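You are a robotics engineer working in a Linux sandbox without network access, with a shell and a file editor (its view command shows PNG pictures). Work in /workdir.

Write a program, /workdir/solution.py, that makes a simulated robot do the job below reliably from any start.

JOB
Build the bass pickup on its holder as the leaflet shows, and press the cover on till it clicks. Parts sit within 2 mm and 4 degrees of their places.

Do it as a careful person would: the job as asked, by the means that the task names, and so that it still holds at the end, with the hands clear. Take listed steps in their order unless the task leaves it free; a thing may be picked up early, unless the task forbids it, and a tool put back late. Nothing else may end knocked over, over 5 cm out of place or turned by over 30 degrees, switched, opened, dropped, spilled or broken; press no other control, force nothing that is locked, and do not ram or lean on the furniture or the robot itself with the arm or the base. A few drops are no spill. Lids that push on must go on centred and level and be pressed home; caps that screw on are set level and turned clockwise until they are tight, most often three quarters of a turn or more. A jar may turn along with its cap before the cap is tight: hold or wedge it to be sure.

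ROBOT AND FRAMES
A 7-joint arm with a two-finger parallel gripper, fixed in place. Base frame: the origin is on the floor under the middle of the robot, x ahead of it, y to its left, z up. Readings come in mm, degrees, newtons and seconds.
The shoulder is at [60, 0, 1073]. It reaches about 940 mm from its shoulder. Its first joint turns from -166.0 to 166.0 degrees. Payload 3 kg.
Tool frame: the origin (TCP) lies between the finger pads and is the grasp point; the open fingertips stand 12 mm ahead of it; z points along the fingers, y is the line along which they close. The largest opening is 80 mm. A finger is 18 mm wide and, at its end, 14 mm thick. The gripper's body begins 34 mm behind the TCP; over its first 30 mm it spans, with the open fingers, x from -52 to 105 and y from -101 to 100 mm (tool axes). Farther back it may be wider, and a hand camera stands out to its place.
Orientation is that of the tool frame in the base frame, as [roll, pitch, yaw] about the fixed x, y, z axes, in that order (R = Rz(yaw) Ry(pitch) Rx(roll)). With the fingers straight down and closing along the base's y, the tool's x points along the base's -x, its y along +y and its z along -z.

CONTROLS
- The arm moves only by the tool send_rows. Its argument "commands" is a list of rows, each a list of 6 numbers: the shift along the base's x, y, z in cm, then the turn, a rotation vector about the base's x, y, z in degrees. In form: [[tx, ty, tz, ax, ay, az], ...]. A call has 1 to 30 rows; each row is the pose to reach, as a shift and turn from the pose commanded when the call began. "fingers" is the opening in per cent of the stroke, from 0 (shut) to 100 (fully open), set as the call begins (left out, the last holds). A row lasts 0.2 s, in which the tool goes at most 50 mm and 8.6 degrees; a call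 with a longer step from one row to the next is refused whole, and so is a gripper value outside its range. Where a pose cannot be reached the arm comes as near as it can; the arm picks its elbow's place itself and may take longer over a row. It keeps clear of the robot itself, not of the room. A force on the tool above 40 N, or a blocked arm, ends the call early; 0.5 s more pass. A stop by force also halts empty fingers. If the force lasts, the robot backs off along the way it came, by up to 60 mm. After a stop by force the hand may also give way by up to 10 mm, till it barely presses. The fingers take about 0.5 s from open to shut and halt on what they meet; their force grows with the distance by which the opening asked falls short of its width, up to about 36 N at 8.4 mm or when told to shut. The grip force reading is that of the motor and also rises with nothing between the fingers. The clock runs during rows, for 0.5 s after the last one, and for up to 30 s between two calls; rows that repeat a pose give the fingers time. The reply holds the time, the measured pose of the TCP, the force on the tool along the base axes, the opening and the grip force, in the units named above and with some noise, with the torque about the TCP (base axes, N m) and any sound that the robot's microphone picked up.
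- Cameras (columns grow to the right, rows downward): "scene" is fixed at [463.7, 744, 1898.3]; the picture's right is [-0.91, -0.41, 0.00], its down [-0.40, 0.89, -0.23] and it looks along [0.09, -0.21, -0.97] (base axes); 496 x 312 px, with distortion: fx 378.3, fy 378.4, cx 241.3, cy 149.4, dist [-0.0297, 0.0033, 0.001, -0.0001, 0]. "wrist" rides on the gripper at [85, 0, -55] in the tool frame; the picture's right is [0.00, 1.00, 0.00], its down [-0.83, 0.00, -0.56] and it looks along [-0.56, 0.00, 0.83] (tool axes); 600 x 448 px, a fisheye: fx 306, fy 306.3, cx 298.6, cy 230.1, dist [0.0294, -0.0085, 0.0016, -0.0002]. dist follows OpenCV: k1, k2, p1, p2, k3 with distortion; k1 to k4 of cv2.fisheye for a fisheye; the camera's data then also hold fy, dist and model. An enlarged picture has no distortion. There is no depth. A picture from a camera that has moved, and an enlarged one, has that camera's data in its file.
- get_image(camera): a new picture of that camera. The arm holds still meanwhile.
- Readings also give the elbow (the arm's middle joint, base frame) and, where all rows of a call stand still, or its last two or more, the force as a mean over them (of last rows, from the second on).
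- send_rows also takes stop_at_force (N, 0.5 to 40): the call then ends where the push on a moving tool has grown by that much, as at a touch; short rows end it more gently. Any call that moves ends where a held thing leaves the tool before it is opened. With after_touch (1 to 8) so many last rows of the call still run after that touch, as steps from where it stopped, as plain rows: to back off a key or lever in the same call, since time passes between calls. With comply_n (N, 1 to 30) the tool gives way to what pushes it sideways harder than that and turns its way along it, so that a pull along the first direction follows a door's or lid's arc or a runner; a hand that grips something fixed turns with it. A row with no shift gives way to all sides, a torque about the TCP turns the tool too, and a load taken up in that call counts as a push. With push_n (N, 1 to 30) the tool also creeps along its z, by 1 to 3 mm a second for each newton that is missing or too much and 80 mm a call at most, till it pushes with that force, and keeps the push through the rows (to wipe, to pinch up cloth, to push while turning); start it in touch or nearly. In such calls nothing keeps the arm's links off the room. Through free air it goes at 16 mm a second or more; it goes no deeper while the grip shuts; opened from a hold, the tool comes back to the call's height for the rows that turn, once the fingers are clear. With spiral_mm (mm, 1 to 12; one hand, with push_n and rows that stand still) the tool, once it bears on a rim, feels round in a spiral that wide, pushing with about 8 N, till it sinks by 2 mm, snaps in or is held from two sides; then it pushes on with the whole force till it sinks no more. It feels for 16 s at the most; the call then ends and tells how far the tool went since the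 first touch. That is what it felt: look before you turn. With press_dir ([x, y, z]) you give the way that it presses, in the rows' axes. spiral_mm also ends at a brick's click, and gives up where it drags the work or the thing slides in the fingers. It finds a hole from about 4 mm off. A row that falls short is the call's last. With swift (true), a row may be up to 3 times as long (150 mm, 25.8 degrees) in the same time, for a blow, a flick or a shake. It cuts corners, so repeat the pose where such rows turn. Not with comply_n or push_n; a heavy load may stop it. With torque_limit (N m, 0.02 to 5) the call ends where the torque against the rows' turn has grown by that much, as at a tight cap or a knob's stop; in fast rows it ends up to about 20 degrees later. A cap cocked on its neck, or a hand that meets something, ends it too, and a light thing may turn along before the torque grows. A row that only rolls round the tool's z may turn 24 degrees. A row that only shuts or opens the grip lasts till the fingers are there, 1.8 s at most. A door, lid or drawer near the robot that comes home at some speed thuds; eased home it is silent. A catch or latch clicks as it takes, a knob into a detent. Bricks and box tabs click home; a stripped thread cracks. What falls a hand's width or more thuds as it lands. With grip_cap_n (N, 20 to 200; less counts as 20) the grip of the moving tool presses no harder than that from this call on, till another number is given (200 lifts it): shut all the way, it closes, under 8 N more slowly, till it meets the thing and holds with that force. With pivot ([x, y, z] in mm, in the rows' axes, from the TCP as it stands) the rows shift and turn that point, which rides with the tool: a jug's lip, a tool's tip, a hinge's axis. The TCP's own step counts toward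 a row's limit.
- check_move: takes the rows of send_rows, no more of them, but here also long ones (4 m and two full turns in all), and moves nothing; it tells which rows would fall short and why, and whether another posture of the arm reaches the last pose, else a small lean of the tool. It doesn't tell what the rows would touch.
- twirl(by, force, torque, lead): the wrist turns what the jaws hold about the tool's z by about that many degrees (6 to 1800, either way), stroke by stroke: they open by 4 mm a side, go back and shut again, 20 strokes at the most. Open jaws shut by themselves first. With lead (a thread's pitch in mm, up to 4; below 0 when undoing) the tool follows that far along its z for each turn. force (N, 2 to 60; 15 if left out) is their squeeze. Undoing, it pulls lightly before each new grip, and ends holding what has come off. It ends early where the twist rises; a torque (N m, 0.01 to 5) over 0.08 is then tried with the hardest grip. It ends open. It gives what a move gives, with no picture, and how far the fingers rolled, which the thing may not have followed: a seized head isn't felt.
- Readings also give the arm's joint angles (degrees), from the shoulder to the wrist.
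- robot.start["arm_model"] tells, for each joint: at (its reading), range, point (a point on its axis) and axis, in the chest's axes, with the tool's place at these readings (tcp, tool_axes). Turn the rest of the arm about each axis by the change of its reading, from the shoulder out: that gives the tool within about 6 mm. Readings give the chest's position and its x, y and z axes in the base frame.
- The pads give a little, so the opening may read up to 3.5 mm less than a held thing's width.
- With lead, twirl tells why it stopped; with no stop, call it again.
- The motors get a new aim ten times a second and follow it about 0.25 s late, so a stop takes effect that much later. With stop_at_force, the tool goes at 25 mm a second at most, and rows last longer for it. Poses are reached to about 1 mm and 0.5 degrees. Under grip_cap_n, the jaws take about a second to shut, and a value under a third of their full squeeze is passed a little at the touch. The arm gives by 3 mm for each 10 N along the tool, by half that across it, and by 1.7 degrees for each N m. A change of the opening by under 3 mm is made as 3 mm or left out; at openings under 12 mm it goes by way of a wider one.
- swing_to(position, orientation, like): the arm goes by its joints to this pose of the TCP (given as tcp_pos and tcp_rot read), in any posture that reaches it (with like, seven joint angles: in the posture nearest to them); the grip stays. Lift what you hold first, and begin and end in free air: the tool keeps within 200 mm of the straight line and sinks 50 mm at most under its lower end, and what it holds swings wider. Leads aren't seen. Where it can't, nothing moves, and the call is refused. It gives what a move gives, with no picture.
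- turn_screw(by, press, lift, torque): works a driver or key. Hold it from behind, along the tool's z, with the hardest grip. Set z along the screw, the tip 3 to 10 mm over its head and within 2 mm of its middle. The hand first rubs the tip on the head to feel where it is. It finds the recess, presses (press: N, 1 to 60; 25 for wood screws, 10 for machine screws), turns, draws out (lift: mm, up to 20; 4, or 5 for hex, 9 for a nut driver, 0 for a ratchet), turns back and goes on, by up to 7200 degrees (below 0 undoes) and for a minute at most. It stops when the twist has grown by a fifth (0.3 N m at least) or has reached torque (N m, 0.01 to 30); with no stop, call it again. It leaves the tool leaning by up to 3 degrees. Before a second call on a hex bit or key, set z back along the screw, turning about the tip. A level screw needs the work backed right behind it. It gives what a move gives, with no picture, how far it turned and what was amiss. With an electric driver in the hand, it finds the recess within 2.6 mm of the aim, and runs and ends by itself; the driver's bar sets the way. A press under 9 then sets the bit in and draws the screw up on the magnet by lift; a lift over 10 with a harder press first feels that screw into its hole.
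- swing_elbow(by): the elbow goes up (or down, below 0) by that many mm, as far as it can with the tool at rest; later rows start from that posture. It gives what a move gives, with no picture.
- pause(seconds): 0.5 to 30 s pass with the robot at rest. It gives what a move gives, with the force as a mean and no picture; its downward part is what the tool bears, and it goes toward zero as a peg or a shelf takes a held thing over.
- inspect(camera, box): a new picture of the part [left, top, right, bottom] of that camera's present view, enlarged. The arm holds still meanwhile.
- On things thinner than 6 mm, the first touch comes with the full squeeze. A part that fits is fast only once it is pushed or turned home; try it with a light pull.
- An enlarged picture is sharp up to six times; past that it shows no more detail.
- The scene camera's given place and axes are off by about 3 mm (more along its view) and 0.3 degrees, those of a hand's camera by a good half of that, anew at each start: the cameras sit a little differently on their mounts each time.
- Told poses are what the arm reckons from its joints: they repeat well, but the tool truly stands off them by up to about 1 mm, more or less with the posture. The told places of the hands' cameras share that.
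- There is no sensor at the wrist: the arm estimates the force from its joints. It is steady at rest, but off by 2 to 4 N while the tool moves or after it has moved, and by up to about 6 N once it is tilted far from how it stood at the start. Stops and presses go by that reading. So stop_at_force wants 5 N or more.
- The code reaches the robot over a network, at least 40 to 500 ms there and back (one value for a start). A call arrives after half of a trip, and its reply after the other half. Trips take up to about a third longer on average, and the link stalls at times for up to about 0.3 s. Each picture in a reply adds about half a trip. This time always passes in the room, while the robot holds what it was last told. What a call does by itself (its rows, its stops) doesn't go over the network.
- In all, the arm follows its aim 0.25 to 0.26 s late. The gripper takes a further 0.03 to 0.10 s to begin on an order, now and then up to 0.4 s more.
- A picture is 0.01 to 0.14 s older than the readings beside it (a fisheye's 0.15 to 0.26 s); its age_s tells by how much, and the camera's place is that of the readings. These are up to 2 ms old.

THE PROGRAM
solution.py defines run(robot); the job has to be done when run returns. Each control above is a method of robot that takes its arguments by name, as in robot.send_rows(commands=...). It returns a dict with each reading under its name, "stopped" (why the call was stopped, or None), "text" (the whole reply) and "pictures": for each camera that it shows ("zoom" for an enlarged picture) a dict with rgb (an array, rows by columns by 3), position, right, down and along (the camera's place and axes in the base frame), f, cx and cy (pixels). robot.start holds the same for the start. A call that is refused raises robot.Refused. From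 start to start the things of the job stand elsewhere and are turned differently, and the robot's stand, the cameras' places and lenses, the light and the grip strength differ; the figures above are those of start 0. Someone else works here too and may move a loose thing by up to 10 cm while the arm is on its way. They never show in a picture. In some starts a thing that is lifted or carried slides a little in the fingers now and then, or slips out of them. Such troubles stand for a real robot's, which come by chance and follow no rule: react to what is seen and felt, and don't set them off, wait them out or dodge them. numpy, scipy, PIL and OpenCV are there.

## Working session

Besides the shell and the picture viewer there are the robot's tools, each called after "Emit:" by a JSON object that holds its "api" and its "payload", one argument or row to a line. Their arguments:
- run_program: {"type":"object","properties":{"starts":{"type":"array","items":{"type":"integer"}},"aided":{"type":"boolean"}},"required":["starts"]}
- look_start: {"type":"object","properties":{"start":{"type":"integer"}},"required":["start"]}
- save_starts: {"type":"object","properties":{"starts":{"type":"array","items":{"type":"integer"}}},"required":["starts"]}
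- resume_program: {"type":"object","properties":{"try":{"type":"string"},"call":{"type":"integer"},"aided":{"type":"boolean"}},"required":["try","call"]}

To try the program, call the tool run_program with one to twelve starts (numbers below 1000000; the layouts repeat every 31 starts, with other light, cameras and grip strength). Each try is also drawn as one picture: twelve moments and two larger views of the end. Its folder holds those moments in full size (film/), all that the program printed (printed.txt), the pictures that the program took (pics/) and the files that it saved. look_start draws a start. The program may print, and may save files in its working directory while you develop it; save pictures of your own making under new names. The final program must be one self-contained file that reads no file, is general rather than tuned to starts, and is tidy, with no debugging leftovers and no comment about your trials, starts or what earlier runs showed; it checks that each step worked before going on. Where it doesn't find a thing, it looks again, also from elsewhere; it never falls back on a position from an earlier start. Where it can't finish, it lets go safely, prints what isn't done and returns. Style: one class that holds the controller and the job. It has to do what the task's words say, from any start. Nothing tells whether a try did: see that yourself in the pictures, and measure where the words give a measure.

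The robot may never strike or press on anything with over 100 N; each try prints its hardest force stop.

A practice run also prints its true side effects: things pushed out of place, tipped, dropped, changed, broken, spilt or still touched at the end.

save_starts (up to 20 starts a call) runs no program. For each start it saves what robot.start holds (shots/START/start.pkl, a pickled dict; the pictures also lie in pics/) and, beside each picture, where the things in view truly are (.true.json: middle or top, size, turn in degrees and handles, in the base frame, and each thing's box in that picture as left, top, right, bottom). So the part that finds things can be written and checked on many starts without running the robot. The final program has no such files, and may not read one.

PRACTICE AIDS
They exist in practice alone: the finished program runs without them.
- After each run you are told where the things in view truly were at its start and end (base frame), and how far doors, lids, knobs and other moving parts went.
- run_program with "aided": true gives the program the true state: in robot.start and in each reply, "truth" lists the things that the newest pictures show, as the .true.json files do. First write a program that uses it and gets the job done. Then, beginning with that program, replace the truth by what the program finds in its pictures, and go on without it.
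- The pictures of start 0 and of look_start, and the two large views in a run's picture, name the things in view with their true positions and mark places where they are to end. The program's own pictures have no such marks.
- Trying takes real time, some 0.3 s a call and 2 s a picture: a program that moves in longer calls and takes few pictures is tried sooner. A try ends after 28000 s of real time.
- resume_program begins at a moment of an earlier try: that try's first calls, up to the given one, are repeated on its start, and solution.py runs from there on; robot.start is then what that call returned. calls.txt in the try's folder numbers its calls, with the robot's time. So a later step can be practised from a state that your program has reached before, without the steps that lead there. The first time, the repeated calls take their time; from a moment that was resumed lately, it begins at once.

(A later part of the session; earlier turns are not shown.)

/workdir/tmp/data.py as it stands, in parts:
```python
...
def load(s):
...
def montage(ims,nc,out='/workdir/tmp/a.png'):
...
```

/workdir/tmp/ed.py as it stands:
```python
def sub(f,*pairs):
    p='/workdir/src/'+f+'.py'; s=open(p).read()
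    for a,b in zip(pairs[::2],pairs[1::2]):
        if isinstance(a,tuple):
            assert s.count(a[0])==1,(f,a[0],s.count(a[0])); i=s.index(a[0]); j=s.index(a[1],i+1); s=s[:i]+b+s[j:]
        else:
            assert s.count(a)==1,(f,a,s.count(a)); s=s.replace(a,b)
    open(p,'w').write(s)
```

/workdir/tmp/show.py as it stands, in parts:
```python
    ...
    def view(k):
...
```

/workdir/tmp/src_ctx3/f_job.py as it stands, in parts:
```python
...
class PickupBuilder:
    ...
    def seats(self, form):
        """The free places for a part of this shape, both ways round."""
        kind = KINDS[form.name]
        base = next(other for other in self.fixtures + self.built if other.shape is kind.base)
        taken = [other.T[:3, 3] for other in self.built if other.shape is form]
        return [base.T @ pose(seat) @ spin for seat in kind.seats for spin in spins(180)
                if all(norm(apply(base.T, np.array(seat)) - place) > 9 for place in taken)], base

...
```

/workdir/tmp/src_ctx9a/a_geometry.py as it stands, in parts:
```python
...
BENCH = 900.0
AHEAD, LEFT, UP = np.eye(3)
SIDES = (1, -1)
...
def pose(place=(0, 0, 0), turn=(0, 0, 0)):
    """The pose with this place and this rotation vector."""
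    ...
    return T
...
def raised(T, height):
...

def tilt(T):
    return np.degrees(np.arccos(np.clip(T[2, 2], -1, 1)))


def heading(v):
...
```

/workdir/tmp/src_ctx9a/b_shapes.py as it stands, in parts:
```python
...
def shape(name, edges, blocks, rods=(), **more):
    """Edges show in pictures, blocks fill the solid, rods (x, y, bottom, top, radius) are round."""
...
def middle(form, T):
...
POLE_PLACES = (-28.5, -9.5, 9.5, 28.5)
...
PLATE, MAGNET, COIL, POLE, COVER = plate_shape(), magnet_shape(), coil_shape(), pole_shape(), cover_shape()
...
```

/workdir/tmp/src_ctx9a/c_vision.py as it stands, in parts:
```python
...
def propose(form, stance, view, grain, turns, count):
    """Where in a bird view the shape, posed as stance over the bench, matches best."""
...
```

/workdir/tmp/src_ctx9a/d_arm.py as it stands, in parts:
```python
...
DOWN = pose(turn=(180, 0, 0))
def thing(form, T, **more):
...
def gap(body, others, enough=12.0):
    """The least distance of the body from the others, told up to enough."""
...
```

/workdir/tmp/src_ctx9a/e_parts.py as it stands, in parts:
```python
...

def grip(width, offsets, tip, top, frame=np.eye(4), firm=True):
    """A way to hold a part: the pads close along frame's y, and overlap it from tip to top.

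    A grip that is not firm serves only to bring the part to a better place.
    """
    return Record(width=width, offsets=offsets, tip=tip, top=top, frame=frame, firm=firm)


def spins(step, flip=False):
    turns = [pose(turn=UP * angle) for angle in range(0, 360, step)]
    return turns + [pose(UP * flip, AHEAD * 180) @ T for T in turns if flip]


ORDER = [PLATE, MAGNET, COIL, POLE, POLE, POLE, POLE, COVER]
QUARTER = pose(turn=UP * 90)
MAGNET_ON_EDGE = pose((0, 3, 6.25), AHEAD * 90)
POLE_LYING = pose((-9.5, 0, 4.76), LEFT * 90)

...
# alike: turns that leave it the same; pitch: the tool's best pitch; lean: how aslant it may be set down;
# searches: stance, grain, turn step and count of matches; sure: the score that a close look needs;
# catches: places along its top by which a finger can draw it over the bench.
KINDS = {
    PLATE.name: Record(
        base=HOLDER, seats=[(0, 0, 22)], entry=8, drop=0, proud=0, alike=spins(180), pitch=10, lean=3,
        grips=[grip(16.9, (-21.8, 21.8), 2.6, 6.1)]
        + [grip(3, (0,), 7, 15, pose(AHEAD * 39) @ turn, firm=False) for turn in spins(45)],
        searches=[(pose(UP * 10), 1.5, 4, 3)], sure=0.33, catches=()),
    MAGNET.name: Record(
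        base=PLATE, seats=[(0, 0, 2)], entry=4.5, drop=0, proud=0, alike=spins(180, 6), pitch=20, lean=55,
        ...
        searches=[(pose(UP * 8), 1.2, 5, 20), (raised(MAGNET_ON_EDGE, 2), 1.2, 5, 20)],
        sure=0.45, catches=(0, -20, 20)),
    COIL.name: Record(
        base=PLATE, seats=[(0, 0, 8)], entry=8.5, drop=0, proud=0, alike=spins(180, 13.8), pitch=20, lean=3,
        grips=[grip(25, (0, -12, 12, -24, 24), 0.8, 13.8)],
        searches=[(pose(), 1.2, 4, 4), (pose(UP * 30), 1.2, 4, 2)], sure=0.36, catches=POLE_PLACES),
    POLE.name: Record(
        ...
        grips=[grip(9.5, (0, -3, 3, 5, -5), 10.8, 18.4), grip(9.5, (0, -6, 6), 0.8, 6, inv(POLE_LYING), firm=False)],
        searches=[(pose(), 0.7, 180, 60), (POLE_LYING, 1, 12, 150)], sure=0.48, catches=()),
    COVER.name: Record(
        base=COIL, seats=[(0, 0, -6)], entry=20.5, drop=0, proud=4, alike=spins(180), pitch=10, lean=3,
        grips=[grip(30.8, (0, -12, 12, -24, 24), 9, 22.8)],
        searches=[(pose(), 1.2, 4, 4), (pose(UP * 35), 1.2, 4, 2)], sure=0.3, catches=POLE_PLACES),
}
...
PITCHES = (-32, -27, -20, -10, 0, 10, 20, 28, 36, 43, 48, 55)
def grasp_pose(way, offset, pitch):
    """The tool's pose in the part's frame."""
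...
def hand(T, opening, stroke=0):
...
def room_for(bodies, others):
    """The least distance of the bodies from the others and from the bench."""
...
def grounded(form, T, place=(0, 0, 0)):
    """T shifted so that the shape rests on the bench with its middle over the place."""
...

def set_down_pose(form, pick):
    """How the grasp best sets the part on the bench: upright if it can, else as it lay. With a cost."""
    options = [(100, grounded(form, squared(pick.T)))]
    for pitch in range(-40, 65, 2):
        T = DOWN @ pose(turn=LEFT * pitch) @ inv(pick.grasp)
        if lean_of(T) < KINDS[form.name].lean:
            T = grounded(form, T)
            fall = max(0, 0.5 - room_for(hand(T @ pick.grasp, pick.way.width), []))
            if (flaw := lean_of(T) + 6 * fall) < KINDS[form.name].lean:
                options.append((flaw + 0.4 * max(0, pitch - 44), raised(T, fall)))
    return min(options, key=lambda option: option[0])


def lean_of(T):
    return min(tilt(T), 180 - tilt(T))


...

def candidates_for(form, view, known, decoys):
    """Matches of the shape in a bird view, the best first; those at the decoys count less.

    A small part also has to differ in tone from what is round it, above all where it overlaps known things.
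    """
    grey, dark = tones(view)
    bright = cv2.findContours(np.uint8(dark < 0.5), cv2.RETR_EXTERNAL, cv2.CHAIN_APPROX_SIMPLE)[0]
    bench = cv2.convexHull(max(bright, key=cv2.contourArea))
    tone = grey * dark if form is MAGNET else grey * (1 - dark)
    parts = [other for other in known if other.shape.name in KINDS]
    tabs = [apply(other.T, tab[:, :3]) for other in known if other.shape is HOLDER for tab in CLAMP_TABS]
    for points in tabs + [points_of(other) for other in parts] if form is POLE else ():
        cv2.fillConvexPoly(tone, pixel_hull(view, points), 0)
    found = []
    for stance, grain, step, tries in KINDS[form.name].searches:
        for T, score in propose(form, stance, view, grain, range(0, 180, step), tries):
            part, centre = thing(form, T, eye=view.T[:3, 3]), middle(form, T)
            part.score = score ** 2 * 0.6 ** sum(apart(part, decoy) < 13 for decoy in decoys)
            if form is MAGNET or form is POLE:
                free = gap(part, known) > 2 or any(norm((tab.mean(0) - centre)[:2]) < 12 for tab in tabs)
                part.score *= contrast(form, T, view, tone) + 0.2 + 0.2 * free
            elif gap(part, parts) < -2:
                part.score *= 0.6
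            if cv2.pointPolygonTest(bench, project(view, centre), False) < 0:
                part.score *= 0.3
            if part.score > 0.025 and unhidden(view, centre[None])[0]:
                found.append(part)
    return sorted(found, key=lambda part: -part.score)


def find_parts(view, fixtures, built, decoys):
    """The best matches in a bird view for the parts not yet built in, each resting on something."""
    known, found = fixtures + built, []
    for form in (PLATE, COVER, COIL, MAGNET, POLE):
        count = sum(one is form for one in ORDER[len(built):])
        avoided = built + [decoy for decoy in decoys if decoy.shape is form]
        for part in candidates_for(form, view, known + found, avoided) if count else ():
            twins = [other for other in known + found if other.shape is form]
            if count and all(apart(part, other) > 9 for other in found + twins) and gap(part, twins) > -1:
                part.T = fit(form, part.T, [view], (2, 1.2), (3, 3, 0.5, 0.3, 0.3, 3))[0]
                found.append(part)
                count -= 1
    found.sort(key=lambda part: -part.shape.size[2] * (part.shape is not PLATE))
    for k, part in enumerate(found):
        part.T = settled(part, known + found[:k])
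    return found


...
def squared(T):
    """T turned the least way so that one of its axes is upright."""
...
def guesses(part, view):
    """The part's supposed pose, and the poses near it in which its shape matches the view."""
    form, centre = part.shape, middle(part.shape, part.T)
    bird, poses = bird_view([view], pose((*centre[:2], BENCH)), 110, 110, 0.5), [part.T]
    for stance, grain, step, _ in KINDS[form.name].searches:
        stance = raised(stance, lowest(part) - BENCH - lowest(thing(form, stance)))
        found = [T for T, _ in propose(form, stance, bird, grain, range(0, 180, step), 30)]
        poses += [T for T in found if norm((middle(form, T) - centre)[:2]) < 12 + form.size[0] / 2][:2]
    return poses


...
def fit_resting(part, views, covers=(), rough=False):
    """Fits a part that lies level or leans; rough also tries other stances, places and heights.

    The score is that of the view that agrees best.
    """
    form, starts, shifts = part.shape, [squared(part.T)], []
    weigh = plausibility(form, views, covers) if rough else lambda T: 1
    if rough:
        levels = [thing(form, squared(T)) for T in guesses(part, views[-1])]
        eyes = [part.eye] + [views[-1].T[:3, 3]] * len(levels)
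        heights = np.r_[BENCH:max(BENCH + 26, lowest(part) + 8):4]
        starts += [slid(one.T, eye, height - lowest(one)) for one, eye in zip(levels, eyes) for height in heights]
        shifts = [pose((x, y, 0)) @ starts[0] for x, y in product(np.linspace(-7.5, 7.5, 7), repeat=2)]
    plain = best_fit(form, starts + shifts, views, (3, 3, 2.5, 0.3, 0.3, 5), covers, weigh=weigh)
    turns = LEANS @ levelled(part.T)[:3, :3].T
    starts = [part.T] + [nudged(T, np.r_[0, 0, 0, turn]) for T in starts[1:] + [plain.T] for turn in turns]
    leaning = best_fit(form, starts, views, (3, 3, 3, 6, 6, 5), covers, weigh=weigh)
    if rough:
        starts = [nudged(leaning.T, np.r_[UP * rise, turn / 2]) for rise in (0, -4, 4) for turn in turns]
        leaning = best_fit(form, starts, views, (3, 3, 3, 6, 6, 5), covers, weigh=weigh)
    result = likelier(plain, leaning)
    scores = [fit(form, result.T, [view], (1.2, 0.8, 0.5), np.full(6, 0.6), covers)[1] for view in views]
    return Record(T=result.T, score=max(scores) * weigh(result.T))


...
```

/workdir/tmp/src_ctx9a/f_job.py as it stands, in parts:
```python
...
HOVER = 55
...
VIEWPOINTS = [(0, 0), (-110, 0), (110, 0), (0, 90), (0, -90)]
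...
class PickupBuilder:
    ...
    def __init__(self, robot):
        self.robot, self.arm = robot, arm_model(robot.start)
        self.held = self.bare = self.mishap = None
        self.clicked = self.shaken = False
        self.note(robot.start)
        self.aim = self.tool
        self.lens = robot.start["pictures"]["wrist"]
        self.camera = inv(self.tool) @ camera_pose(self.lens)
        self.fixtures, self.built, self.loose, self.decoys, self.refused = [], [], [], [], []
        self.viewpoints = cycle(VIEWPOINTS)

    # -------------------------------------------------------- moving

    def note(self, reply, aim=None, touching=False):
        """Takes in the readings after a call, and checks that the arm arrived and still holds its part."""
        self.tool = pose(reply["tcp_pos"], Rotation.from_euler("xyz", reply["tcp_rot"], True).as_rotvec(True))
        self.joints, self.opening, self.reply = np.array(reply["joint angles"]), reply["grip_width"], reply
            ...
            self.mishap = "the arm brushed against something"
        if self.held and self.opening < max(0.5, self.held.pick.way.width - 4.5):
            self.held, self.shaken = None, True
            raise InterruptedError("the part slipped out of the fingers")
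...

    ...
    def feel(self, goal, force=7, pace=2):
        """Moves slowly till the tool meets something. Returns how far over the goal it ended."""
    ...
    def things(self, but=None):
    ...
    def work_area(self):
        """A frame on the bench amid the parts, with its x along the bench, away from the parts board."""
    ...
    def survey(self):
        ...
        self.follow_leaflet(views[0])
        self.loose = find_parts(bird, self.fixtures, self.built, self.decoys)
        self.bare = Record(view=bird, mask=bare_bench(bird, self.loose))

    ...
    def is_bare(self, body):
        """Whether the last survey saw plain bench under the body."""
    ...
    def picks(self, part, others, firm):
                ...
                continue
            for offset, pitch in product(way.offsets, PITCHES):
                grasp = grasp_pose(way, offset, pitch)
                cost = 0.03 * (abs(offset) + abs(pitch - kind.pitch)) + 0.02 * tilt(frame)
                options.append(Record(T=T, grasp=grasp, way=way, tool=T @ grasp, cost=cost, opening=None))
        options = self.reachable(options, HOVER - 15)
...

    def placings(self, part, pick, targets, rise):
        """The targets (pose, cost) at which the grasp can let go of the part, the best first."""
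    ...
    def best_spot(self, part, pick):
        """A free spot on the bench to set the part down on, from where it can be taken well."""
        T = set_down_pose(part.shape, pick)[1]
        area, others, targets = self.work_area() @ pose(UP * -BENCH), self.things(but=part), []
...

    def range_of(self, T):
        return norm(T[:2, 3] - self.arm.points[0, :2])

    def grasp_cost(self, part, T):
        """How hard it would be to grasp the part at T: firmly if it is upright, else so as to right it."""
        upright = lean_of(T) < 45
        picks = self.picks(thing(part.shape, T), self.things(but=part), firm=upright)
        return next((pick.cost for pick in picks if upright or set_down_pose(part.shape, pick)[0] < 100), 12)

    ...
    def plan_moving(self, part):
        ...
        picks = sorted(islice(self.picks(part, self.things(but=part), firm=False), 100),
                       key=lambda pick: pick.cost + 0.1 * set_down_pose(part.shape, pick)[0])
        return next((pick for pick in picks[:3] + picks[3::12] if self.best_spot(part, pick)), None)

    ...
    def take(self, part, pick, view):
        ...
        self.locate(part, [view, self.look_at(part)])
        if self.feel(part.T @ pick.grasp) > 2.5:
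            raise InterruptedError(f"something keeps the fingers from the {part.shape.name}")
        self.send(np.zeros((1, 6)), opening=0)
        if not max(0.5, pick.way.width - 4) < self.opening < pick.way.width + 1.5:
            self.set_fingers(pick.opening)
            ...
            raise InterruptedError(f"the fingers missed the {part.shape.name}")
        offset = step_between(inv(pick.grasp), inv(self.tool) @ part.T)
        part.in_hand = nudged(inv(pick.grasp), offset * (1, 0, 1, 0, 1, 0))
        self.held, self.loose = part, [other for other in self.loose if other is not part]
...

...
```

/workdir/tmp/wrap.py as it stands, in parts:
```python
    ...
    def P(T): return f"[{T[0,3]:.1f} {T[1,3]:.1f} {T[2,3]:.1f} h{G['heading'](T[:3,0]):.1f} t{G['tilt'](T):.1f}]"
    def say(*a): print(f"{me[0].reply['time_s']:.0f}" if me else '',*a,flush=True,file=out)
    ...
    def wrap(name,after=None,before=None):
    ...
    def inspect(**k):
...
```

```bash
cd /workdir/tmp; python - <<'E'
from data import *
fs=['075','078','084','092','097','105','109','112']
ims=[]
for f in fs:
    im=cv2.imread(f'/workdir/runs/038_start237/pics/{f}_zoom.png'); im=cv2.resize(im,(420,420)); cv2.putText(im,f,(5,20),0,.6,(0,0,255),2); ims.append(im)
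montage(ims,4)
E
```

```text
(no output)
```

View /workdir/tmp/a.png

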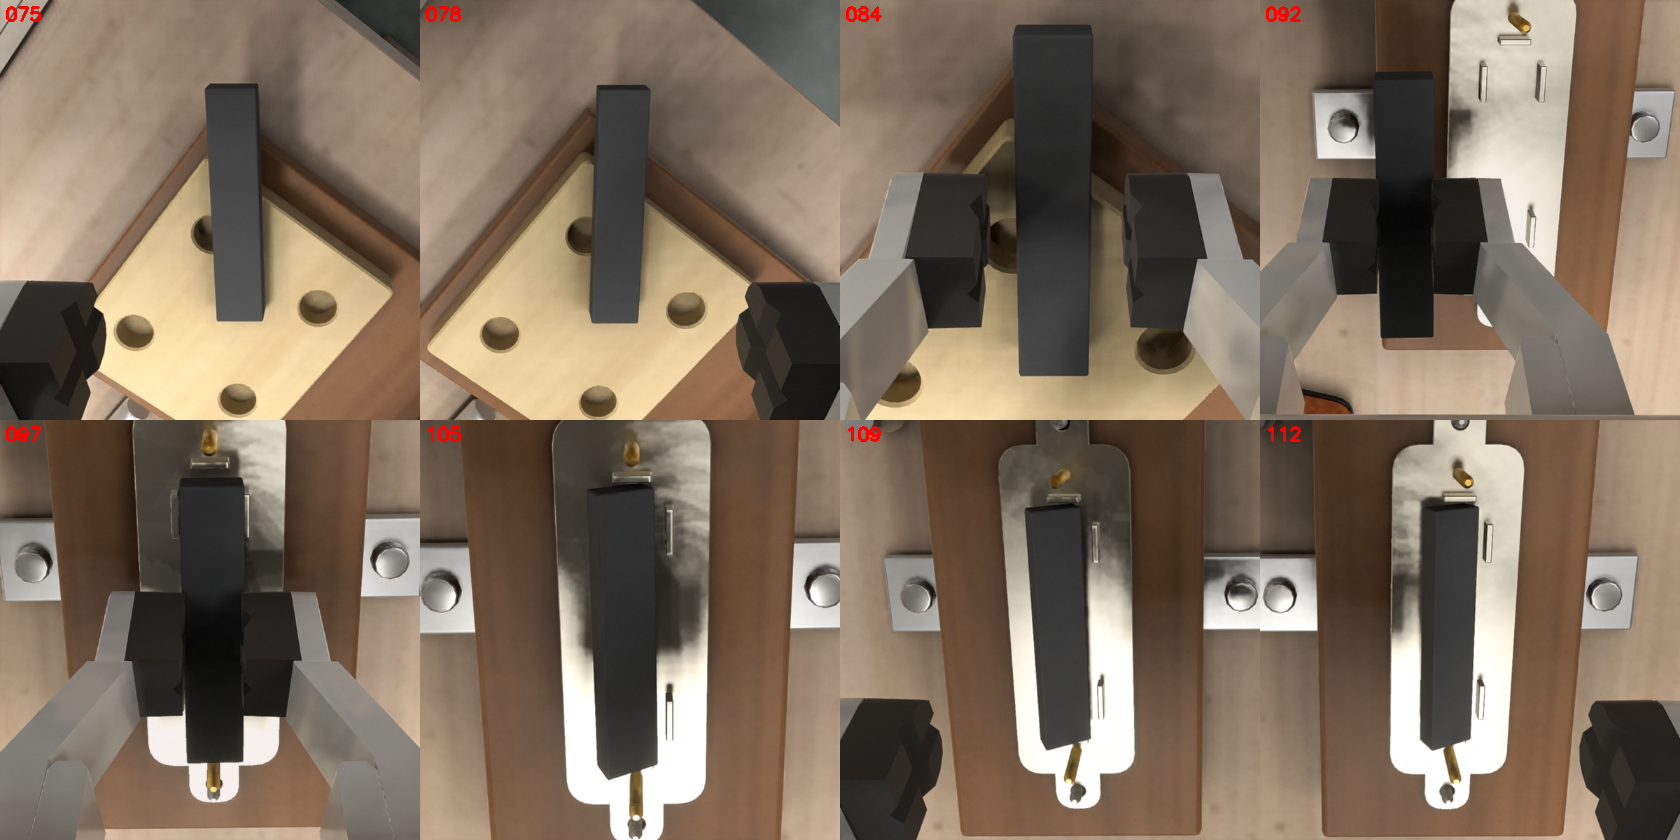

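```bash
cd /workdir; cp solution.py tmp/solution_038.py; cat > solution.py <<'E'
import sys
sys.path.insert(0, '/workdir/tmp')
import wrap
def hook(G,B,wrap_,say,P):
    def stop(s,r,part,*a):
        if part.shape.name=='magnet': raise SystemError
    wrap_('sits',stop)
    def sent(s,r,steps,*a,**k):
        if s.held and s.held.shape.name=='magnet': say('    s',np.array(steps[-1],float).round(2).tolist(),P(s.tool),'F',s.reply['force'],'w',s.opening,s.reply['stopped'])
    import numpy as np
    wrap_('send',sent)
def run(robot): wrap.run(robot,hook)
E
```

```text
(no output)
```

Emit:
{"api": "run_program", "payload": {
  "starts": [237],
  "aided": true
}}

```text
start 237: the program ran to its end; ended at 149 s after 86 calls; force stops 0; side effects: none; picture: runs/039_start237/film.png
truly, at the start (base frame, mm): pickup baseplate middle [569.0, 404.0, 915.0], turned 20.0 degrees; bar magnet middle [334.0, 426.0, 920.0], turned -142.0 degrees; wound coil middle [631.0, 421.0, 907.0], turned -106.0 degrees; pole piece middle [462.0, 460.0, 909.0], turned -150.0 degrees; pole piece middle [424.0, 409.0, 909.0], turned -114.0 degrees; pole piece middle [424.0, 443.0, 905.0], turned -92.0 degrees; pickup cover middle [699.0, 567.0, 912.0], turned 19.0 degrees; leaflet middle [505.0, 258.0, 1033.0], turned 180.0 degrees; pickup parts board middle [365.0, 512.0, 908.0], turned 180.0 degrees
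truly, at the end (base frame, mm): pickup baseplate middle [515.0, 512.0, 930.0], turned 0.0 degrees; bar magnet middle [516.0, 512.0, 927.0], turned 180.0 degrees; wound coil middle [631.0, 421.0, 907.0], turned -106.0 degrees; pole piece middle [462.0, 460.0, 909.0], turned -150.0 degrees; pole piece middle [424.0, 409.0, 909.0], turned -114.0 degrees; pole piece middle [424.0, 443.0, 905.0], turned -92.0 degrees; pickup cover middle [699.0, 567.0, 912.0], turned 19.0 degrees; pickup parts board middle [365.0, 512.0, 908.0], turned 180.0 degrees; leaflet middle [505.0, 258.0, 1033.0], turned 180.0 degrees; blue bar clamp handle middle [508.0, 659.0, 747.0], turned to -0.0 degrees (shut 0.0, open 360.0); blue bar clamp pad middle [604.0, 659.0, 747.0], slid to -0.0 (shut 0.0, open 25.0); blue bar clamp jaw middle [565.0, 660.0, 734.0], slid to 0.0 (shut 0.0, open 420.0); fret spacing card middle [898.0, 501.0, 902.0], turned 118.0 degrees; blue bar clamp middle [690.0, 660.0, 734.0], turned -180.0 degrees; grey bar clamp handle middle [488.0, 669.0, 608.0], turned to 0.0 degrees (shut 0.0, open 360.0); grey bar clamp jaw middle [545.0, 670.0, 594.0], slid to 0.0 (shut 0.0, open 420.0)
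truly, parts that move: outer handscrew handle turns from 0 (shut) to 360 (open) degrees: -0 at the start, -0 to -0 on the way, -0 at the end; blue bar clamp pad slides from 0 (shut) to 25 (open) mm: -0 at the start, -0 to -0 on the way, -0 at the end; blue bar clamp handle turns from 0 (shut) to 360 (open) degrees: -0 at the start, -0 to -0 on the way, -0 at the end; blue bar clamp jaw slides from 0 (shut) to 420 (open) mm: 0 at the start, 0 to 0 on the way, 0 at the end; handscrew jaw turns from -12 (shut) to 38 (open) degrees: -0 at the start, -0 to -0 on the way, -0 at the end; grey bar clamp handle turns from 0 (shut) to 360 (open) degrees: 0 at the start, 0 to 0 on the way, 0 at the end; grey bar clamp jaw slides from 0 (shut) to 420 (open) mm: 0 at the start, 0 to 0 on the way, 0 at the end
^^^^^^^^^^^^^^^^^^^^^^^^^^^^^^
  File "/workdir/tmp/wrap.py", line 22, in g
    if after: after(self,r,*a,**k)
              ~~~~~^^^^^^^^^^^^^^^
  File "solution.py", line 6, in stop
    if part.shape.name=='magnet': raise SystemError
                                  ^^^^^^^^^^^^^^^^^
SystemError

148 built 1 real 186s cpu 45s views 19
```

```bash
cd /workdir; sed -n '/TOOK magnet/,$p' runs/039_start237/log.txt | cut -c1-190 | head -30; cd tmp; python - <<'E'
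import json,glob
for f in ['097','105']:
    j=json.load(open(f'/workdir/runs/038_start237/pics/{f}_zoom.json')); print(f,j['position'])
E
grep -h -A12 "TOOK magnet" ../runs/03[67]*/log.txt | grep -E "lined|feel" | awk '{$1="";print}' | paste - - | cut -c1-140
```

```text
126 TOOK magnet w 11.5
129   swing [516.1 484.0 963.3 h-180.0 t160.0] [43 36  0 81 14 78 38] off [-0.  1.] room [50. 50.]
130  fit#9 held magn v[16] 0.73 [515.0 484.6 948.4 h-179.9 t0.2] d [ 0.1  0.1 -0.  -0.   0.2  0. ] E [-1.   0.4  0.4]
130  fit#10 _fit base v[16] 0.56 [516.4 512.1 921.4 h180.0 t0.1] d [-0.4 -0.1 -0.3  0.1  0.  -0. ] E [-1.4 -0.1 -0.5]
133     s [0.9, 28.19, -4.65, -0.1, 0.05, -0.06] [517.1 512.0 958.5 h-179.9 t159.8] F [-1.3, -0.2, -3.0] w 11.5 None
134     s [0.0, 0.0, -12.0, 0.0, -0.0, 0.0] [517.2 511.7 946.4 h-180.0 t159.8] F [0.2, 0.7, -2.2] w 11.5 None
135  fit#11 held magn v[17] 0.76 [517.0 511.6 931.1 h-179.8 t0.9] d [-0.3 -0.  -0.7 -0.   0.9  0.1] E [-1.   0.4 -0.9]
135  fit#12 _fit base v[16, 17] 0.59 [516.4 512.0 921.5 h-180.0 t0.1] d [ 0.1  0.1  0.1  0.1 -0.   0. ] E [-1.4 -0.1 -0.4]
138     s [-0.1, -0.05, -1.7, -0.05, 0.93, -0.05] [517.2 511.7 945.4 h-179.9 t159.1] F [1.4, -0.4, -1.8] w 11.5 None
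140     s [-0.16, 0.29, -0.29, -0.04, 0.04, -0.14] [517.0 512.0 944.9 h179.6 t159.1] F [-0.6, 0.2, -0.8] w 11.5 None
142     s [-0.04, 0.11, 0.01, -0.04, 0.04, 0.16] [517.0 512.1 945.1 h179.6 t159.1] F [-1.1, 1.0, -0.7] w 11.5 None
142   lined [0.09, -0.06, 0.18, 0.06, -0.07, -0.27] calls 3
143     s [0.0, 0.0, -7.0, 0.0, 0.0, 0.0] [517.0 512.2 939.2 h179.6 t159.2] F [-1.6, 0.2, 1.8] w 11.5 None
143   feel left 1.6 F [-1.6  0.2  1.8]
144    sent [0. 0. 0.] err [ 0.4 -0.5  1.1] q [43 42  2 74 14 79 40] room 29 F [-1.6  0.   1.8]
148  fit#13 rest magn v[18] 0.73 [516.7 512.0 923.7 h179.6 t0.0] d [-0.3 -0.   0.3 -0.1 -0.  -0.4] E [-0.7 -0.  -0.3]
148 SITS magnet True
Traceback (most recent call last):
  File "/workdir/tmp/wrap.py", line 86, in run
    try: G['run'](robot)
         ~~~~~~~~^^^^^^^
  File "program.py", line 1557, in run
    PickupBuilder(robot).run()
    ~~~~~~~~~~~~~~~~~~~~~~~~^^
  File "program.py", line 1548, in run
    self.build()
    ~~~~~~~~~~^^
  File "program.py", line 1534, in build
    self.advance()
    ~~~~~~~~~~~~^^
097 [454.6, 514.5, 1028.1]
105 [454.0, 514.5, 1058.8]
 lined [0.26, -0.12, 0.16, 0.36, -0.36, 0.37] calls 7	 feel left 1.0 F [-1.7 -1.5 2.7]
 lined [0.54, 0.08, 0.52, 0.15, 0.1, 0.01] calls 7	 feel left 2.1 F [ 0.8 -0.9 6.8]
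 lined [0.21, -0.04, 0.06, -0.17, -0.17, 0.03] calls 1	 feel left 0.7 F [-0.8 -1.6 2.4]
 lined [0.22, -0.14, 0.43, 0.08, -0.15, -0.06] calls 3	 feel left 1.4 F [-1.9 -0.6 4.8]
 lined [0.12, 0.03, -0.19, -0.1, 0.01, 0.13] calls 3	 feel left 1.0 F [1.8 1. 1.9]
 feel left 1.0 F [0.7 1.7 3.6]	 feel left 0.1 F [-0.4 0.4 2.2]
 lined [-0.06, 0.07, -0.18, -0.1, 0.22, 0.1] calls 1	 feel left 0.6 F [-0.2 1. 3.2]
 feel left 1.1 F [-0.5 -3.6 3.8]	 feel left -0.0 F [ 0.3 -3.6 0.9]
 lined [-0.06, 0.02, 0.25, 0.24, -0.21, 0.2] calls 1	 feel left 1.2 F [ 0.3 -3.7 1.9]
 lined [0.05, -0.07, 0.12, -0.01, -0.34, 0.11] calls 1	 feel left 0.8 F [1. 0. 2.9]
 feel left 1.9 F [0.7 0.9 0.6]	 lined [-0.07, -0.02, 0.0, -0.21, 0.1, -0.16] calls 5
 feel left 1.1 F [1.3 1.7 1.9]	 feel left 1.3 F [0.7 0.1 1.9]
 lined [-0.05, 0.05, 0.25, 0.0, -0.12, 0.24] calls 1	 feel left 1.1 F [1.5 0.8 3.2]
 lined [-0.39, 0.29, 0.16, -0.04, 0.02, -0.31] calls 7	 feel left 1.6 F [-1.2 0.9 1.4]
 lined [-0.09, -0.07, 0.31, 0.29, -0.16, 0.11] calls 2	 feel left 0.6 F [0.3 0.8 0.9]
 lined [0.18, -0.0, -0.58, -0.2, 0.13, -0.04] calls 2	 feel left 1.2 F [0.7 1.1 3. ]
 lined [-0.17, -0.03, 0.04, 0.03, -0.01, -0.18] calls 1	 feel left 1.1 F [-0.2 1.2 4.8]
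 lined [0.15, 0.11, 0.43, 0.29, 0.1, 0.09] calls 2	 feel left 0.8 F [ 1.9 -0.9 3.7]
 lined [-0.05, -0.49, 0.07, 0.24, 0.11, -0.07] calls 7	 feel left 0.9 F [0.1 3. 2.5]
 lined [-0.05, -0.01, -0.08, 0.14, -0.22, 0.37] calls 4	 feel left 1.6 F [1.5 3.7 3.8]
 lined [0.08, -0.02, 0.2, -0.1, -0.08, -0.31] calls 2	 feel left 1.1 F [-0.6 0.3 4.6]
 lined [-0.12, -0.0, 0.02, 0.09, 0.0, -0.25] calls 4	 feel left 1.0 F [-0.1 0. 1.2]
 lined [0.09, -0.21, -0.12, 0.06, 0.05, -0.03] calls 5	 feel left 0.8 F [ 0.5 -2.8 2.8]
 lined [0.12, -0.04, 0.38, 0.05, 0.18, -0.11] calls 1	 feel left 1.4 F [-1.2 -0.4 4.6]
 feel left 1.1 F [-1.3 -1.3 3.4]	 lined [-0.2, 0.12, 0.26, 0.24, 0.38, 0.02] calls 5
 feel left 1.3 F [0.8 0.8 3. ]	 lined [-0.01, -0.18, 0.2, -0.18, -0.2, 0.23] calls 1
 feel left 1.1 F [-0.5 0. 3.2]	 lined [-0.0, -0.0, 0.19, -0.17, -0.02, 0.33] calls 4
 feel left 0.1 F [ 0.8 -0.3 1.3]	
```

```bash
cd /workdir; cat > solution.py <<'E'
def run(robot):
    print(robot.start['text'][:700])
    robot.pause(seconds=0.5)
    r=robot.inspect(camera='wrist',box=[200,90,400,290])
    print([(t['name'],t['centre'],t.get('turn')) for t in r['truth'] if 'magnet' in t['name'] or 'basep' in t['name']])
E
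```

```text
(no output)
```

Emit:
{"api": "resume_program", "payload": {
  "try": "038_start237",
  "call": 83,
  "aided": true
}}

```text
start 237: the program ran to its end; ended at 149 s after 2 calls; force stops 0; side effects: pu plate is still touched; picture: runs/040_start237/film.png
truly, at the start (base frame, mm): pickup baseplate middle [569.0, 404.0, 915.0], turned 20.0 degrees; bar magnet middle [334.0, 426.0, 920.0], turned -142.0 degrees; wound coil middle [631.0, 421.0, 907.0], turned -106.0 degrees; pole piece middle [462.0, 460.0, 909.0], turned -150.0 degrees; pole piece middle [424.0, 409.0, 909.0], turned -114.0 degrees; pole piece middle [424.0, 443.0, 905.0], turned -92.0 degrees; pickup cover middle [699.0, 567.0, 912.0], turned 19.0 degrees; leaflet middle [505.0, 258.0, 1033.0], turned 180.0 degrees; pickup parts board middle [365.0, 512.0, 908.0], turned 180.0 degrees
truly, at the end (base frame, mm): pickup baseplate middle [515.0, 512.0, 930.0], turned 0.0 degrees; bar magnet middle [515.0, 510.0, 929.0], turned -180.0 degrees; pole piece middle [462.0, 460.0, 909.0], turned -150.0 degrees; pole piece middle [424.0, 409.0, 909.0], turned -114.0 degrees; pole piece middle [424.0, 443.0, 905.0], turned -92.0 degrees; pickup cover middle [699.0, 567.0, 912.0], turned 19.0 degrees; pickup parts board middle [365.0, 512.0, 908.0], turned 180.0 degrees; blue bar clamp handle middle [508.0, 659.0, 747.0], turned to -0.0 degrees (shut 0.0, open 360.0); leaflet middle [505.0, 258.0, 1033.0], turned 180.0 degrees; blue bar clamp pad middle [604.0, 659.0, 747.0], slid to -0.0 (shut 0.0, open 25.0); blue bar clamp jaw middle [565.0, 660.0, 734.0], slid to 0.0 (shut 0.0, open 420.0); grey bar clamp handle middle [488.0, 669.0, 608.0], turned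 to 0.0 degrees (shut 0.0, open 360.0); blue bar clamp middle [690.0, 660.0, 734.0], turned -180.0 degrees; grey bar clamp jaw middle [545.0, 670.0, 594.0], slid to 0.0 (shut 0.0, open 420.0); fret spacing card middle [898.0, 501.0, 902.0], turned 118.0 degrees; outer handscrew handle middle [895.0, 323.0, 926.0], turned to -0.0 degrees (shut 0.0, open 360.0)
truly, parts that move: outer handscrew handle turns from 0 (shut) to 360 (open) degrees: -0 at the start, -0 to -0 on the way, -0 at the end; blue bar clamp pad slides from 0 (shut) to 25 (open) mm: -0 at the start, -0 to -0 on the way, -0 at the end; blue bar clamp handle turns from 0 (shut) to 360 (open) degrees: -0 at the start, -0 to -0 on the way, -0 at the end; blue bar clamp jaw slides from 0 (shut) to 420 (open) mm: 0 at the start, 0 to 0 on the way, 0 at the end; handscrew jaw turns from -12 (shut) to 38 (open) degrees: -0 at the start, -0 to -0 on the way, -0 at the end; grey bar clamp handle turns from 0 (shut) to 360 (open) degrees: 0 at the start, 0 to 0 on the way, 0 at the end; grey bar clamp jaw slides from 0 (shut) to 420 (open) mm: 0 at the start, 0 to 0 on the way, 0 at the end
time_s: 147.1
tcp_pos: [516.0, 512.9, 938.4]
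tcp_rot: [-180.0, -19.9, 179.2]
force: [-0.8, 0.8, 1.9]
mean force: [-0.91, 0.73, 1.62]
ft_torque: [-0.07, -0.07, 0.15]
grip_width: 18.5
grip_force: 0.0
joint angles: [43.9, 41.1, 1.0, 76.0, 13.8, 77.6, 40.7]
elbow: [253.8, 188.0, 1256.9]
joints allow a turn about the tool's z of: [80.0, -270.0]
chest position: [0.0, 0.1, 1073.0]
chest axes: [[1.0, 0.0, 0.0], [0.0, 1.0, 0.0], [0.0, 0.0, 1.0]]
[('pickup baseplate', [515.0, 512.0, 930.0], None), ('bar magnet', [515.0, 510.0, 929.0], None)]
```

Emit:
{"api": "resume_program", "payload": {
  "try": "038_start237",
  "call": 82,
  "aided": true
}}

```text
start 237: the program ran to its end; ended at 148 s after 2 calls; force stops 0; side effects: pu magnet is still touched; picture: runs/041_start237/film.png
truly, at the start (base frame, mm): pickup baseplate middle [569.0, 404.0, 915.0], turned 20.0 degrees; bar magnet middle [334.0, 426.0, 920.0], turned -142.0 degrees; wound coil middle [631.0, 421.0, 907.0], turned -106.0 degrees; pole piece middle [462.0, 460.0, 909.0], turned -150.0 degrees; pole piece middle [424.0, 409.0, 909.0], turned -114.0 degrees; pole piece middle [424.0, 443.0, 905.0], turned -92.0 degrees; pickup cover middle [699.0, 567.0, 912.0], turned 19.0 degrees; leaflet middle [505.0, 258.0, 1033.0], turned 180.0 degrees; pickup parts board middle [365.0, 512.0, 908.0], turned 180.0 degrees
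truly, at the end (base frame, mm): pickup baseplate middle [515.0, 512.0, 930.0], turned 0.0 degrees; bar magnet middle [515.0, 513.0, 927.0], turned 180.0 degrees; pole piece middle [462.0, 460.0, 909.0], turned -150.0 degrees; pole piece middle [424.0, 409.0, 909.0], turned -114.0 degrees; pole piece middle [424.0, 443.0, 905.0], turned -92.0 degrees; pickup cover middle [699.0, 567.0, 912.0], turned 19.0 degrees; pickup parts board middle [365.0, 512.0, 908.0], turned 180.0 degrees; blue bar clamp handle middle [508.0, 659.0, 747.0], turned to -0.0 degrees (shut 0.0, open 360.0); leaflet middle [505.0, 258.0, 1033.0], turned 180.0 degrees; blue bar clamp pad middle [604.0, 659.0, 747.0], slid to -0.0 (shut 0.0, open 25.0); blue bar clamp jaw middle [565.0, 660.0, 734.0], slid to 0.0 (shut 0.0, open 420.0); grey bar clamp handle middle [488.0, 669.0, 608.0], turned to 0.0 degrees (shut 0.0, open 360.0); blue bar clamp middle [690.0, 660.0, 734.0], turned -180.0 degrees; grey bar clamp jaw middle [545.0, 670.0, 594.0], slid to 0.0 (shut 0.0, open 420.0); fret spacing card middle [898.0, 501.0, 902.0], turned 118.0 degrees; outer handscrew handle middle [895.0, 323.0, 926.0], turned to -0.0 degrees (shut 0.0, open 360.0)
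truly, parts that move: outer handscrew handle turns from 0 (shut) to 360 (open) degrees: -0 at the start, -0 to -0 on the way, -0 at the end; blue bar clamp pad slides from 0 (shut) to 25 (open) mm: -0 at the start, -0 to -0 on the way, -0 at the end; blue bar clamp handle turns from 0 (shut) to 360 (open) degrees: -0 at the start, -0 to -0 on the way, -0 at the end; blue bar clamp jaw slides from 0 (shut) to 420 (open) mm: 0 at the start, 0 to 0 on the way, 0 at the end; handscrew jaw turns from -12 (shut) to 38 (open) degrees: -0 at the start, -0 to -0 on the way, -0 at the end; grey bar clamp handle turns from 0 (shut) to 360 (open) degrees: 0 at the start, 0 to 0 on the way, 0 at the end; grey bar clamp jaw slides from 0 (shut) to 420 (open) mm: 0 at the start, 0 to 0 on the way, 0 at the end
time_s: 145.9
tcp_pos: [515.8, 512.9, 938.6]
tcp_rot: [-180.0, -19.5, 179.2]
force: [-0.9, 0.6, 1.2]
ft_torque: [-0.05, -0.1, 0.07]
grip_width: 11.5
grip_force: 30.3
joint angles: [44.1, 40.8, 0.8, 76.5, 13.6, 77.0, 40.9]
elbow: [252.0, 188.2, 1258.0]
joints allow a turn about the tool's z of: [80.0, -270.0]
chest position: [0.0, 0.1, 1073.0]
chest axes: [[1.0, 0.0, 0.0], [0.0, 1.0, 0.0], [0.0, 0.0, 1.0]]
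[('pickup baseplate', [515.0, 512.0, 930.0], None), ('bar magnet', [515.0, 513.0, 927.0], None)]
```

```bash
cd /workdir/tmp; python - <<'E'
from ed import sub
sub('a_geometry',
'''def tilt(T):''','''def about(point, turn):
    """The turn about an axis through the point."""
    return pose(point, turn) @ pose(-point)


def tilt(T):''')
sub('e_parts',
('def grip(','def spins'),'''def grip(width, offsets, tip, top, frame=np.eye(4), firm=True):
    """A way to hold a part: the pads close along frame's y, and overlap it from tip to top.

    A grip that is not firm serves only to bring the part to a better place.
    """
    return Record(width=width, least=max(0.5, width - 4.3), offsets=offsets, tip=tip, top=top, frame=frame,
                  firm=firm, hangs=False)


def end_grip(width, offset, tip, top, stance):
    """A way to hold a long part that has tipped over, so that it can be hung from one end and laid down upright."""
    way = grip(width, (offset, -offset), tip, top, inv(stance), firm=False)
    way.least, way.hangs = 0.5, True
    return way


''',
'''MAGNET_ON_EDGE = pose((0, 3, 6.25), AHEAD * 90)
''','''PLATE_ON_POSTS = [pose((0, 0.7 * s, 12.5), AHEAD * 138 * s) for s in SIDES]
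MAGNET_ON_EDGE = pose((0, 3, 6.25), AHEAD * 90)
COIL_ON_SIDE = pose((0, 6.9, 12.5), AHEAD * 90)
COVER_ON_SIDE = [pose((0, 11.7 * s, 15.4), AHEAD * 90 * s) for s in SIDES]
COVER_ON_TOP = pose(UP * 23.4, AHEAD * 180)
''',
'''# searches: stance, grain, turn step and count of matches; sure: the score that a close look needs;
# catches: places along its top by which a finger can draw it over the bench.
''','''# searches: stance, grain, turn step and count of matches; tumbles: further stances that a fall may leave it in;
# sure: the score that a close look needs; catches: places along its top by which a finger can draw it along.
''',
'''        + [grip(3, (0,), 7, 15, pose(AHEAD * 39) @ turn, firm=False) for turn in spins(45)],
        searches=[(pose(UP * 10), 1.5, 4, 3)], sure=0.33, catches=()),''',
'''        + [grip(3, (0,), 7, 15, pose(AHEAD * 39) @ turn, firm=False) for turn in spins(45)]
        + [end_grip(11.5, 57, 3, 17, PLATE_ON_POSTS[0])],
        searches=[(pose(UP * 10), 1.5, 4, 3)], tumbles=PLATE_ON_POSTS, sure=0.33, catches=()),''',
'''        sure=0.45, catches=(0, -20, 20)),''','''        tumbles=[], sure=0.45, catches=(0, -20, 20)),''',
'''        grips=[grip(25, (0, -12, 12, -24, 24), 0.8, 13.8)],
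        searches=[(pose(), 1.2, 4, 4), (pose(UP * 30), 1.2, 4, 2)], sure=0.36, catches=POLE_PLACES),''',
'''        grips=[grip(25, (0, -12, 12, -24, 24), 0.8, 13.8), end_grip(13.8, 30, 8, 25, COIL_ON_SIDE)],
        searches=[(pose(), 1.2, 4, 4), (pose(UP * 30), 1.2, 4, 2)],
        tumbles=[COIL_ON_SIDE], sure=0.36, catches=POLE_PLACES),''',
'''(POLE_LYING, 1, 12, 150)], sure=0.48''','''(POLE_LYING, 1, 12, 150)], tumbles=[], sure=0.48''',
'''        grips=[grip(30.8, (0, -12, 12, -24, 24), 9, 22.8)],
        searches=[(pose(), 1.2, 4, 4), (pose(UP * 35), 1.2, 4, 2)], sure=0.3, catches=POLE_PLACES),''',
'''        grips=[grip(30.8, (0, -12, 12, -24, 24), 9, 22.8),
               end_grip(23.4, 39, 9, 30.8, COVER_ON_SIDE[0]), end_grip(30.8, 32, 6, 23.4, COVER_ON_TOP)],
        searches=[(pose(), 1.2, 4, 4), (pose(UP * 35), 1.2, 4, 2)],
        tumbles=[*COVER_ON_SIDE, COVER_ON_TOP], sure=0.3, catches=POLE_PLACES),''',
('def set_down_pose','def lean_of'),'''def setting_down(form, pick):
    """How the grasp best sets the part on the bench: upright if it can, else as it lay.

    Gives a cost, the pose T in which the part is let go, and the pose in which it then rests.
    """
    lay = grounded(form, inv(pick.way.frame))
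    return min([Record(cost=100, T=lay, rests=lay), *(hangings if pick.way.hangs else pitchings)(form, pick)],
               key=lambda option: option.cost)


def pitchings(form, pick):
    """Ways to set the part down upright, or nearly so, by pitching the hand."""
    for pitch in range(-40, 65, 2):
        T = DOWN @ pose(turn=LEFT * pitch) @ inv(pick.grasp)
        if lean_of(T) < KINDS[form.name].lean:
            T = grounded(form, T)
            fall = max(0, 0.5 - room_for(hand(T @ pick.grasp, pick.way.width), []))
            if (flaw := lean_of(T) + 6 * fall) < KINDS[form.name].lean:
                yield Record(cost=flaw + 0.4 * max(0, pitch - 44), T=raised(T, fall), rests=grounded(form, squared(T)))


def hangings(form, pick):
    """Ways to stand the part aslant on its free end, from where it comes down upright."""
    flat, end = grounded(form, np.eye(4)), -np.sign(pick.grasp[0, 3])
    for slant in range(45, 80, 5):
        T = flat @ about(AHEAD * end * form.size[0], LEFT * end * slant)
        if room_for(hand(T @ pick.grasp, 80), []) > 6 and tilt(T @ pick.grasp) > 110:
            yield Record(cost=0.5 * slant + 0.6 * max(0, 136 - tilt(T @ pick.grasp)), T=T, rests=flat)


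def squeezes(form, T, way):
    """How the part at T may turn in its own frame as the pads close: not at all, or till it no longer leans aside."""
    frame = T @ way.frame
    roll = heading(frame[2, :0:-1])
    if abs(roll) < 5 or way.firm and form is PLATE or not way.firm and not way.hangs:
        return [np.eye(4)]
    return [np.eye(4), way.frame @ about(UP * (way.tip + way.top) / 2, AHEAD * -roll) @ inv(way.frame)]


''',
'''def candidates_for(form, view, known, decoys):''','''def candidates_for(form, searches, view, known, decoys):''',
'''    for stance, grain, step, tries in KINDS[form.name].searches:
        for T, score in propose(form, stance, view, grain, range(0, 180, step), tries):
            part, centre = thing(form, T, eye=view.T[:3, 3]), middle(form, T)''',
'''    for stance, grain, step, tries in searches:
        for T, score in propose(form, stance, view, grain, range(0, 180, step), tries):
            part, centre = thing(form, T, eye=view.T[:3, 3], searches=searches), middle(form, T)''',
'''def find_parts(view, fixtures, built, decoys):
    """The best matches in a bird view for the parts not yet built in, each resting on something."""''',
'''def find_parts(view, fixtures, built, decoys, fallen):
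    """The best matches in a bird view for the parts not yet built in, each resting on something.

    The parts named in fallen may have tipped over.
    """''',
'''        for part in candidates_for(form, view, known + found, avoided) if count else ():''',
'''        kind = KINDS[form.name]
        searches = kind.searches + [(stance, 1.2, 4, 3) for stance in kind.tumbles if form.name in fallen]
        for part in candidates_for(form, searches, view, known + found, avoided) if count else ():''',
'''110, 110, 0.5), [part.T]
    for stance, grain, step, _ in KINDS[form.name].searches:''','''110, 110, 0.5), [squared(part.T)]
    for stance, grain, step, _ in part.searches:''',
'''[thing(form, squared(T)) for T in guesses(part, views[-1])]''','''[thing(form, T) for T in guesses(part, views[-1])]''',
)
sub('f_job',
'''        self.viewpoints = cycle(VIEWPOINTS)

    # ---''','''        self.viewpoints, self.fallen = cycle(VIEWPOINTS), set()

    # ---''',
'''        if self.held and self.opening < max(0.5, self.held.pick.way.width - 4.5):
''','''        if self.held and self.opening < self.held.pick.way.least:
            self.fallen.add(self.held.shape.name)
''',
'''self.built, self.decoys)''','''self.built, self.decoys, self.fallen)''',
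'''            for offset, pitch in product(way.offsets, PITCHES):
                grasp = grasp_pose(way, offset, pitch)
                cost = 0.03 * (abs(offset) + abs(pitch - kind.pitch)) + 0.02 * tilt(frame)
                options.append(Record(T=T, grasp=grasp, way=way, tool=T @ grasp, cost=cost, opening=None))''',
'''            for (k, squeeze), offset, pitch in product(enumerate(squeezes(part.shape, T, way)), way.offsets, PITCHES):
                grasp = grasp_pose(way, offset, pitch)
                cost = 0.03 * (abs(offset) + abs(pitch - kind.pitch)) + 0.02 * tilt(frame) + 1.5 * k
                options.append(Record(T=T, squeeze=squeeze, grasp=grasp, way=way, tool=T @ squeeze @ grasp,
                                      cost=cost, opening=None))''',
('        T = set_down_pose(part.shape, pick)[1]','    def range_of'),'''        setting = setting_down(part.shape, pick)
        area, others, targets = self.work_area() @ pose(UP * -BENCH), self.things(but=part), []
        for x, y, turn in product(range(-100, 181, 28), range(-100, 101, 25), range(0, 360, 40)):
            spot = area @ pose((x, y, 0), UP * turn)
            body = thing(part.shape, spot @ setting.rests)
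            if self.is_bare(body) and (room := gap(body, others, 30)) > 8:
                targets.append((spot @ setting.T, 0.005 * self.range_of(spot) - 0.1 * room))
        places = (place for place in self.placings(part, pick, targets, HOVER - 15) if place.room > 2)
        for place in islice(places, 40):
            place.rests = place.T @ inv(setting.T) @ setting.rests
            if self.grasp_cost(part, place.rests) < 4 + 3 * pick.way.hangs:
                return place
        return None

''',
'''        upright = lean_of(T) < 45
''','''        upright = any(tilt(T @ turn) < 45 for turn in KINDS[part.shape.name].alike)
''',
'''set_down_pose(part.shape, pick)[0] < 100''','''setting_down(part.shape, pick).cost < 100''',
'''0.1 * set_down_pose(part.shape, pick)[0])''','''0.1 * setting_down(part.shape, pick).cost)''',
'''        if self.feel(part.T @ pick.grasp) > 2.5:''','''        if self.feel(part.T @ pick.squeeze @ pick.grasp) > 2.5:''',
'''        if not max(0.5, pick.way.width - 4) < self.opening''','''        if not pick.way.least < self.opening''',
'''inv(self.tool) @ part.T)
''','''inv(self.tool) @ part.T @ pick.squeeze)
''')
E
grep -n "set_down_pose" ../src/*.py; cat t_plan.py | head -30
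```

```text
from data import *
from t_off import Fake,F,Pool
from t_parts import bird
FORM={f.name:f for f in (PLATE,MAGNET,COIL,POLE,COVER)}
def world(s):
    B=PickupBuilder(Fake(s)); B.tall=[thing(LEAFLET,F[s]["leaflet"])]; B.fixtures=[thing(HOLDER,F[s]['holder']),thing(BOARD,F[s]['parts board'])]+B.tall
    B.loose=[thing(FORM[n],T,eye=e,score=1) for n,T,e in pickle.load(open(f'loose{s}.pkl','rb'))]
    b=bird(s)[0]; B.bare=Record(view=b,mask=bare_bench(b,B.loose))
    area=B.work_area(); along=heading(area[:3,0])
    goals=np.array([pose((*area[:2,3],1350),UP*(along+k))@DOWN@pose(turn=LEFT*20)@pose(-B.camera[:3,3]) for k in (90,-90,75,105,-75,-105)]); q,c=B.reach(goals,0,3); B.joints=q[c.argmin()]
    return B
def route(B,q):
    try: n=len(B.route(q))
    except InterruptedError: n='X'
    B.joints=q; return n
def pitch(pick): return round(np.degrees(np.arctan2(pick.tool[2,0],-pick.tool[2,2])))
def see(B,p,pick):
    ns=[]; B.set_fingers=lambda o:None; B.look_at=lambda *a,**k:None; B.opening=80
    B.travel=lambda q,T: ns.append(route(B,q))
    try: B.behold(p,pick)
    except InterruptedError: return f' |{p.shape.name[:3]} NOVIEW'
    return f' |{p.shape.name[:3]} view{ns}' if 'X' in ns or ns[1]!=1 else ''
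def one(s):
    B=world(s); o=f'{s}'; t=time.process_time()
    for form in ORDER:
        part=[p for p in B.loose if p.shape is form][0]; kind=KINDS[form.name]; T=B.seats(part)[0]
        for k in range(4):
            p=part; pick=B.plan(p); o+=see(B,p,pick)
            if not pick and (bl:=B.blocker_of(p)): p=bl; pick=B.plan(p); o+=f' |{form.name[:3]} blocked by {p.shape.name[:3]}'
            if not pick:
```

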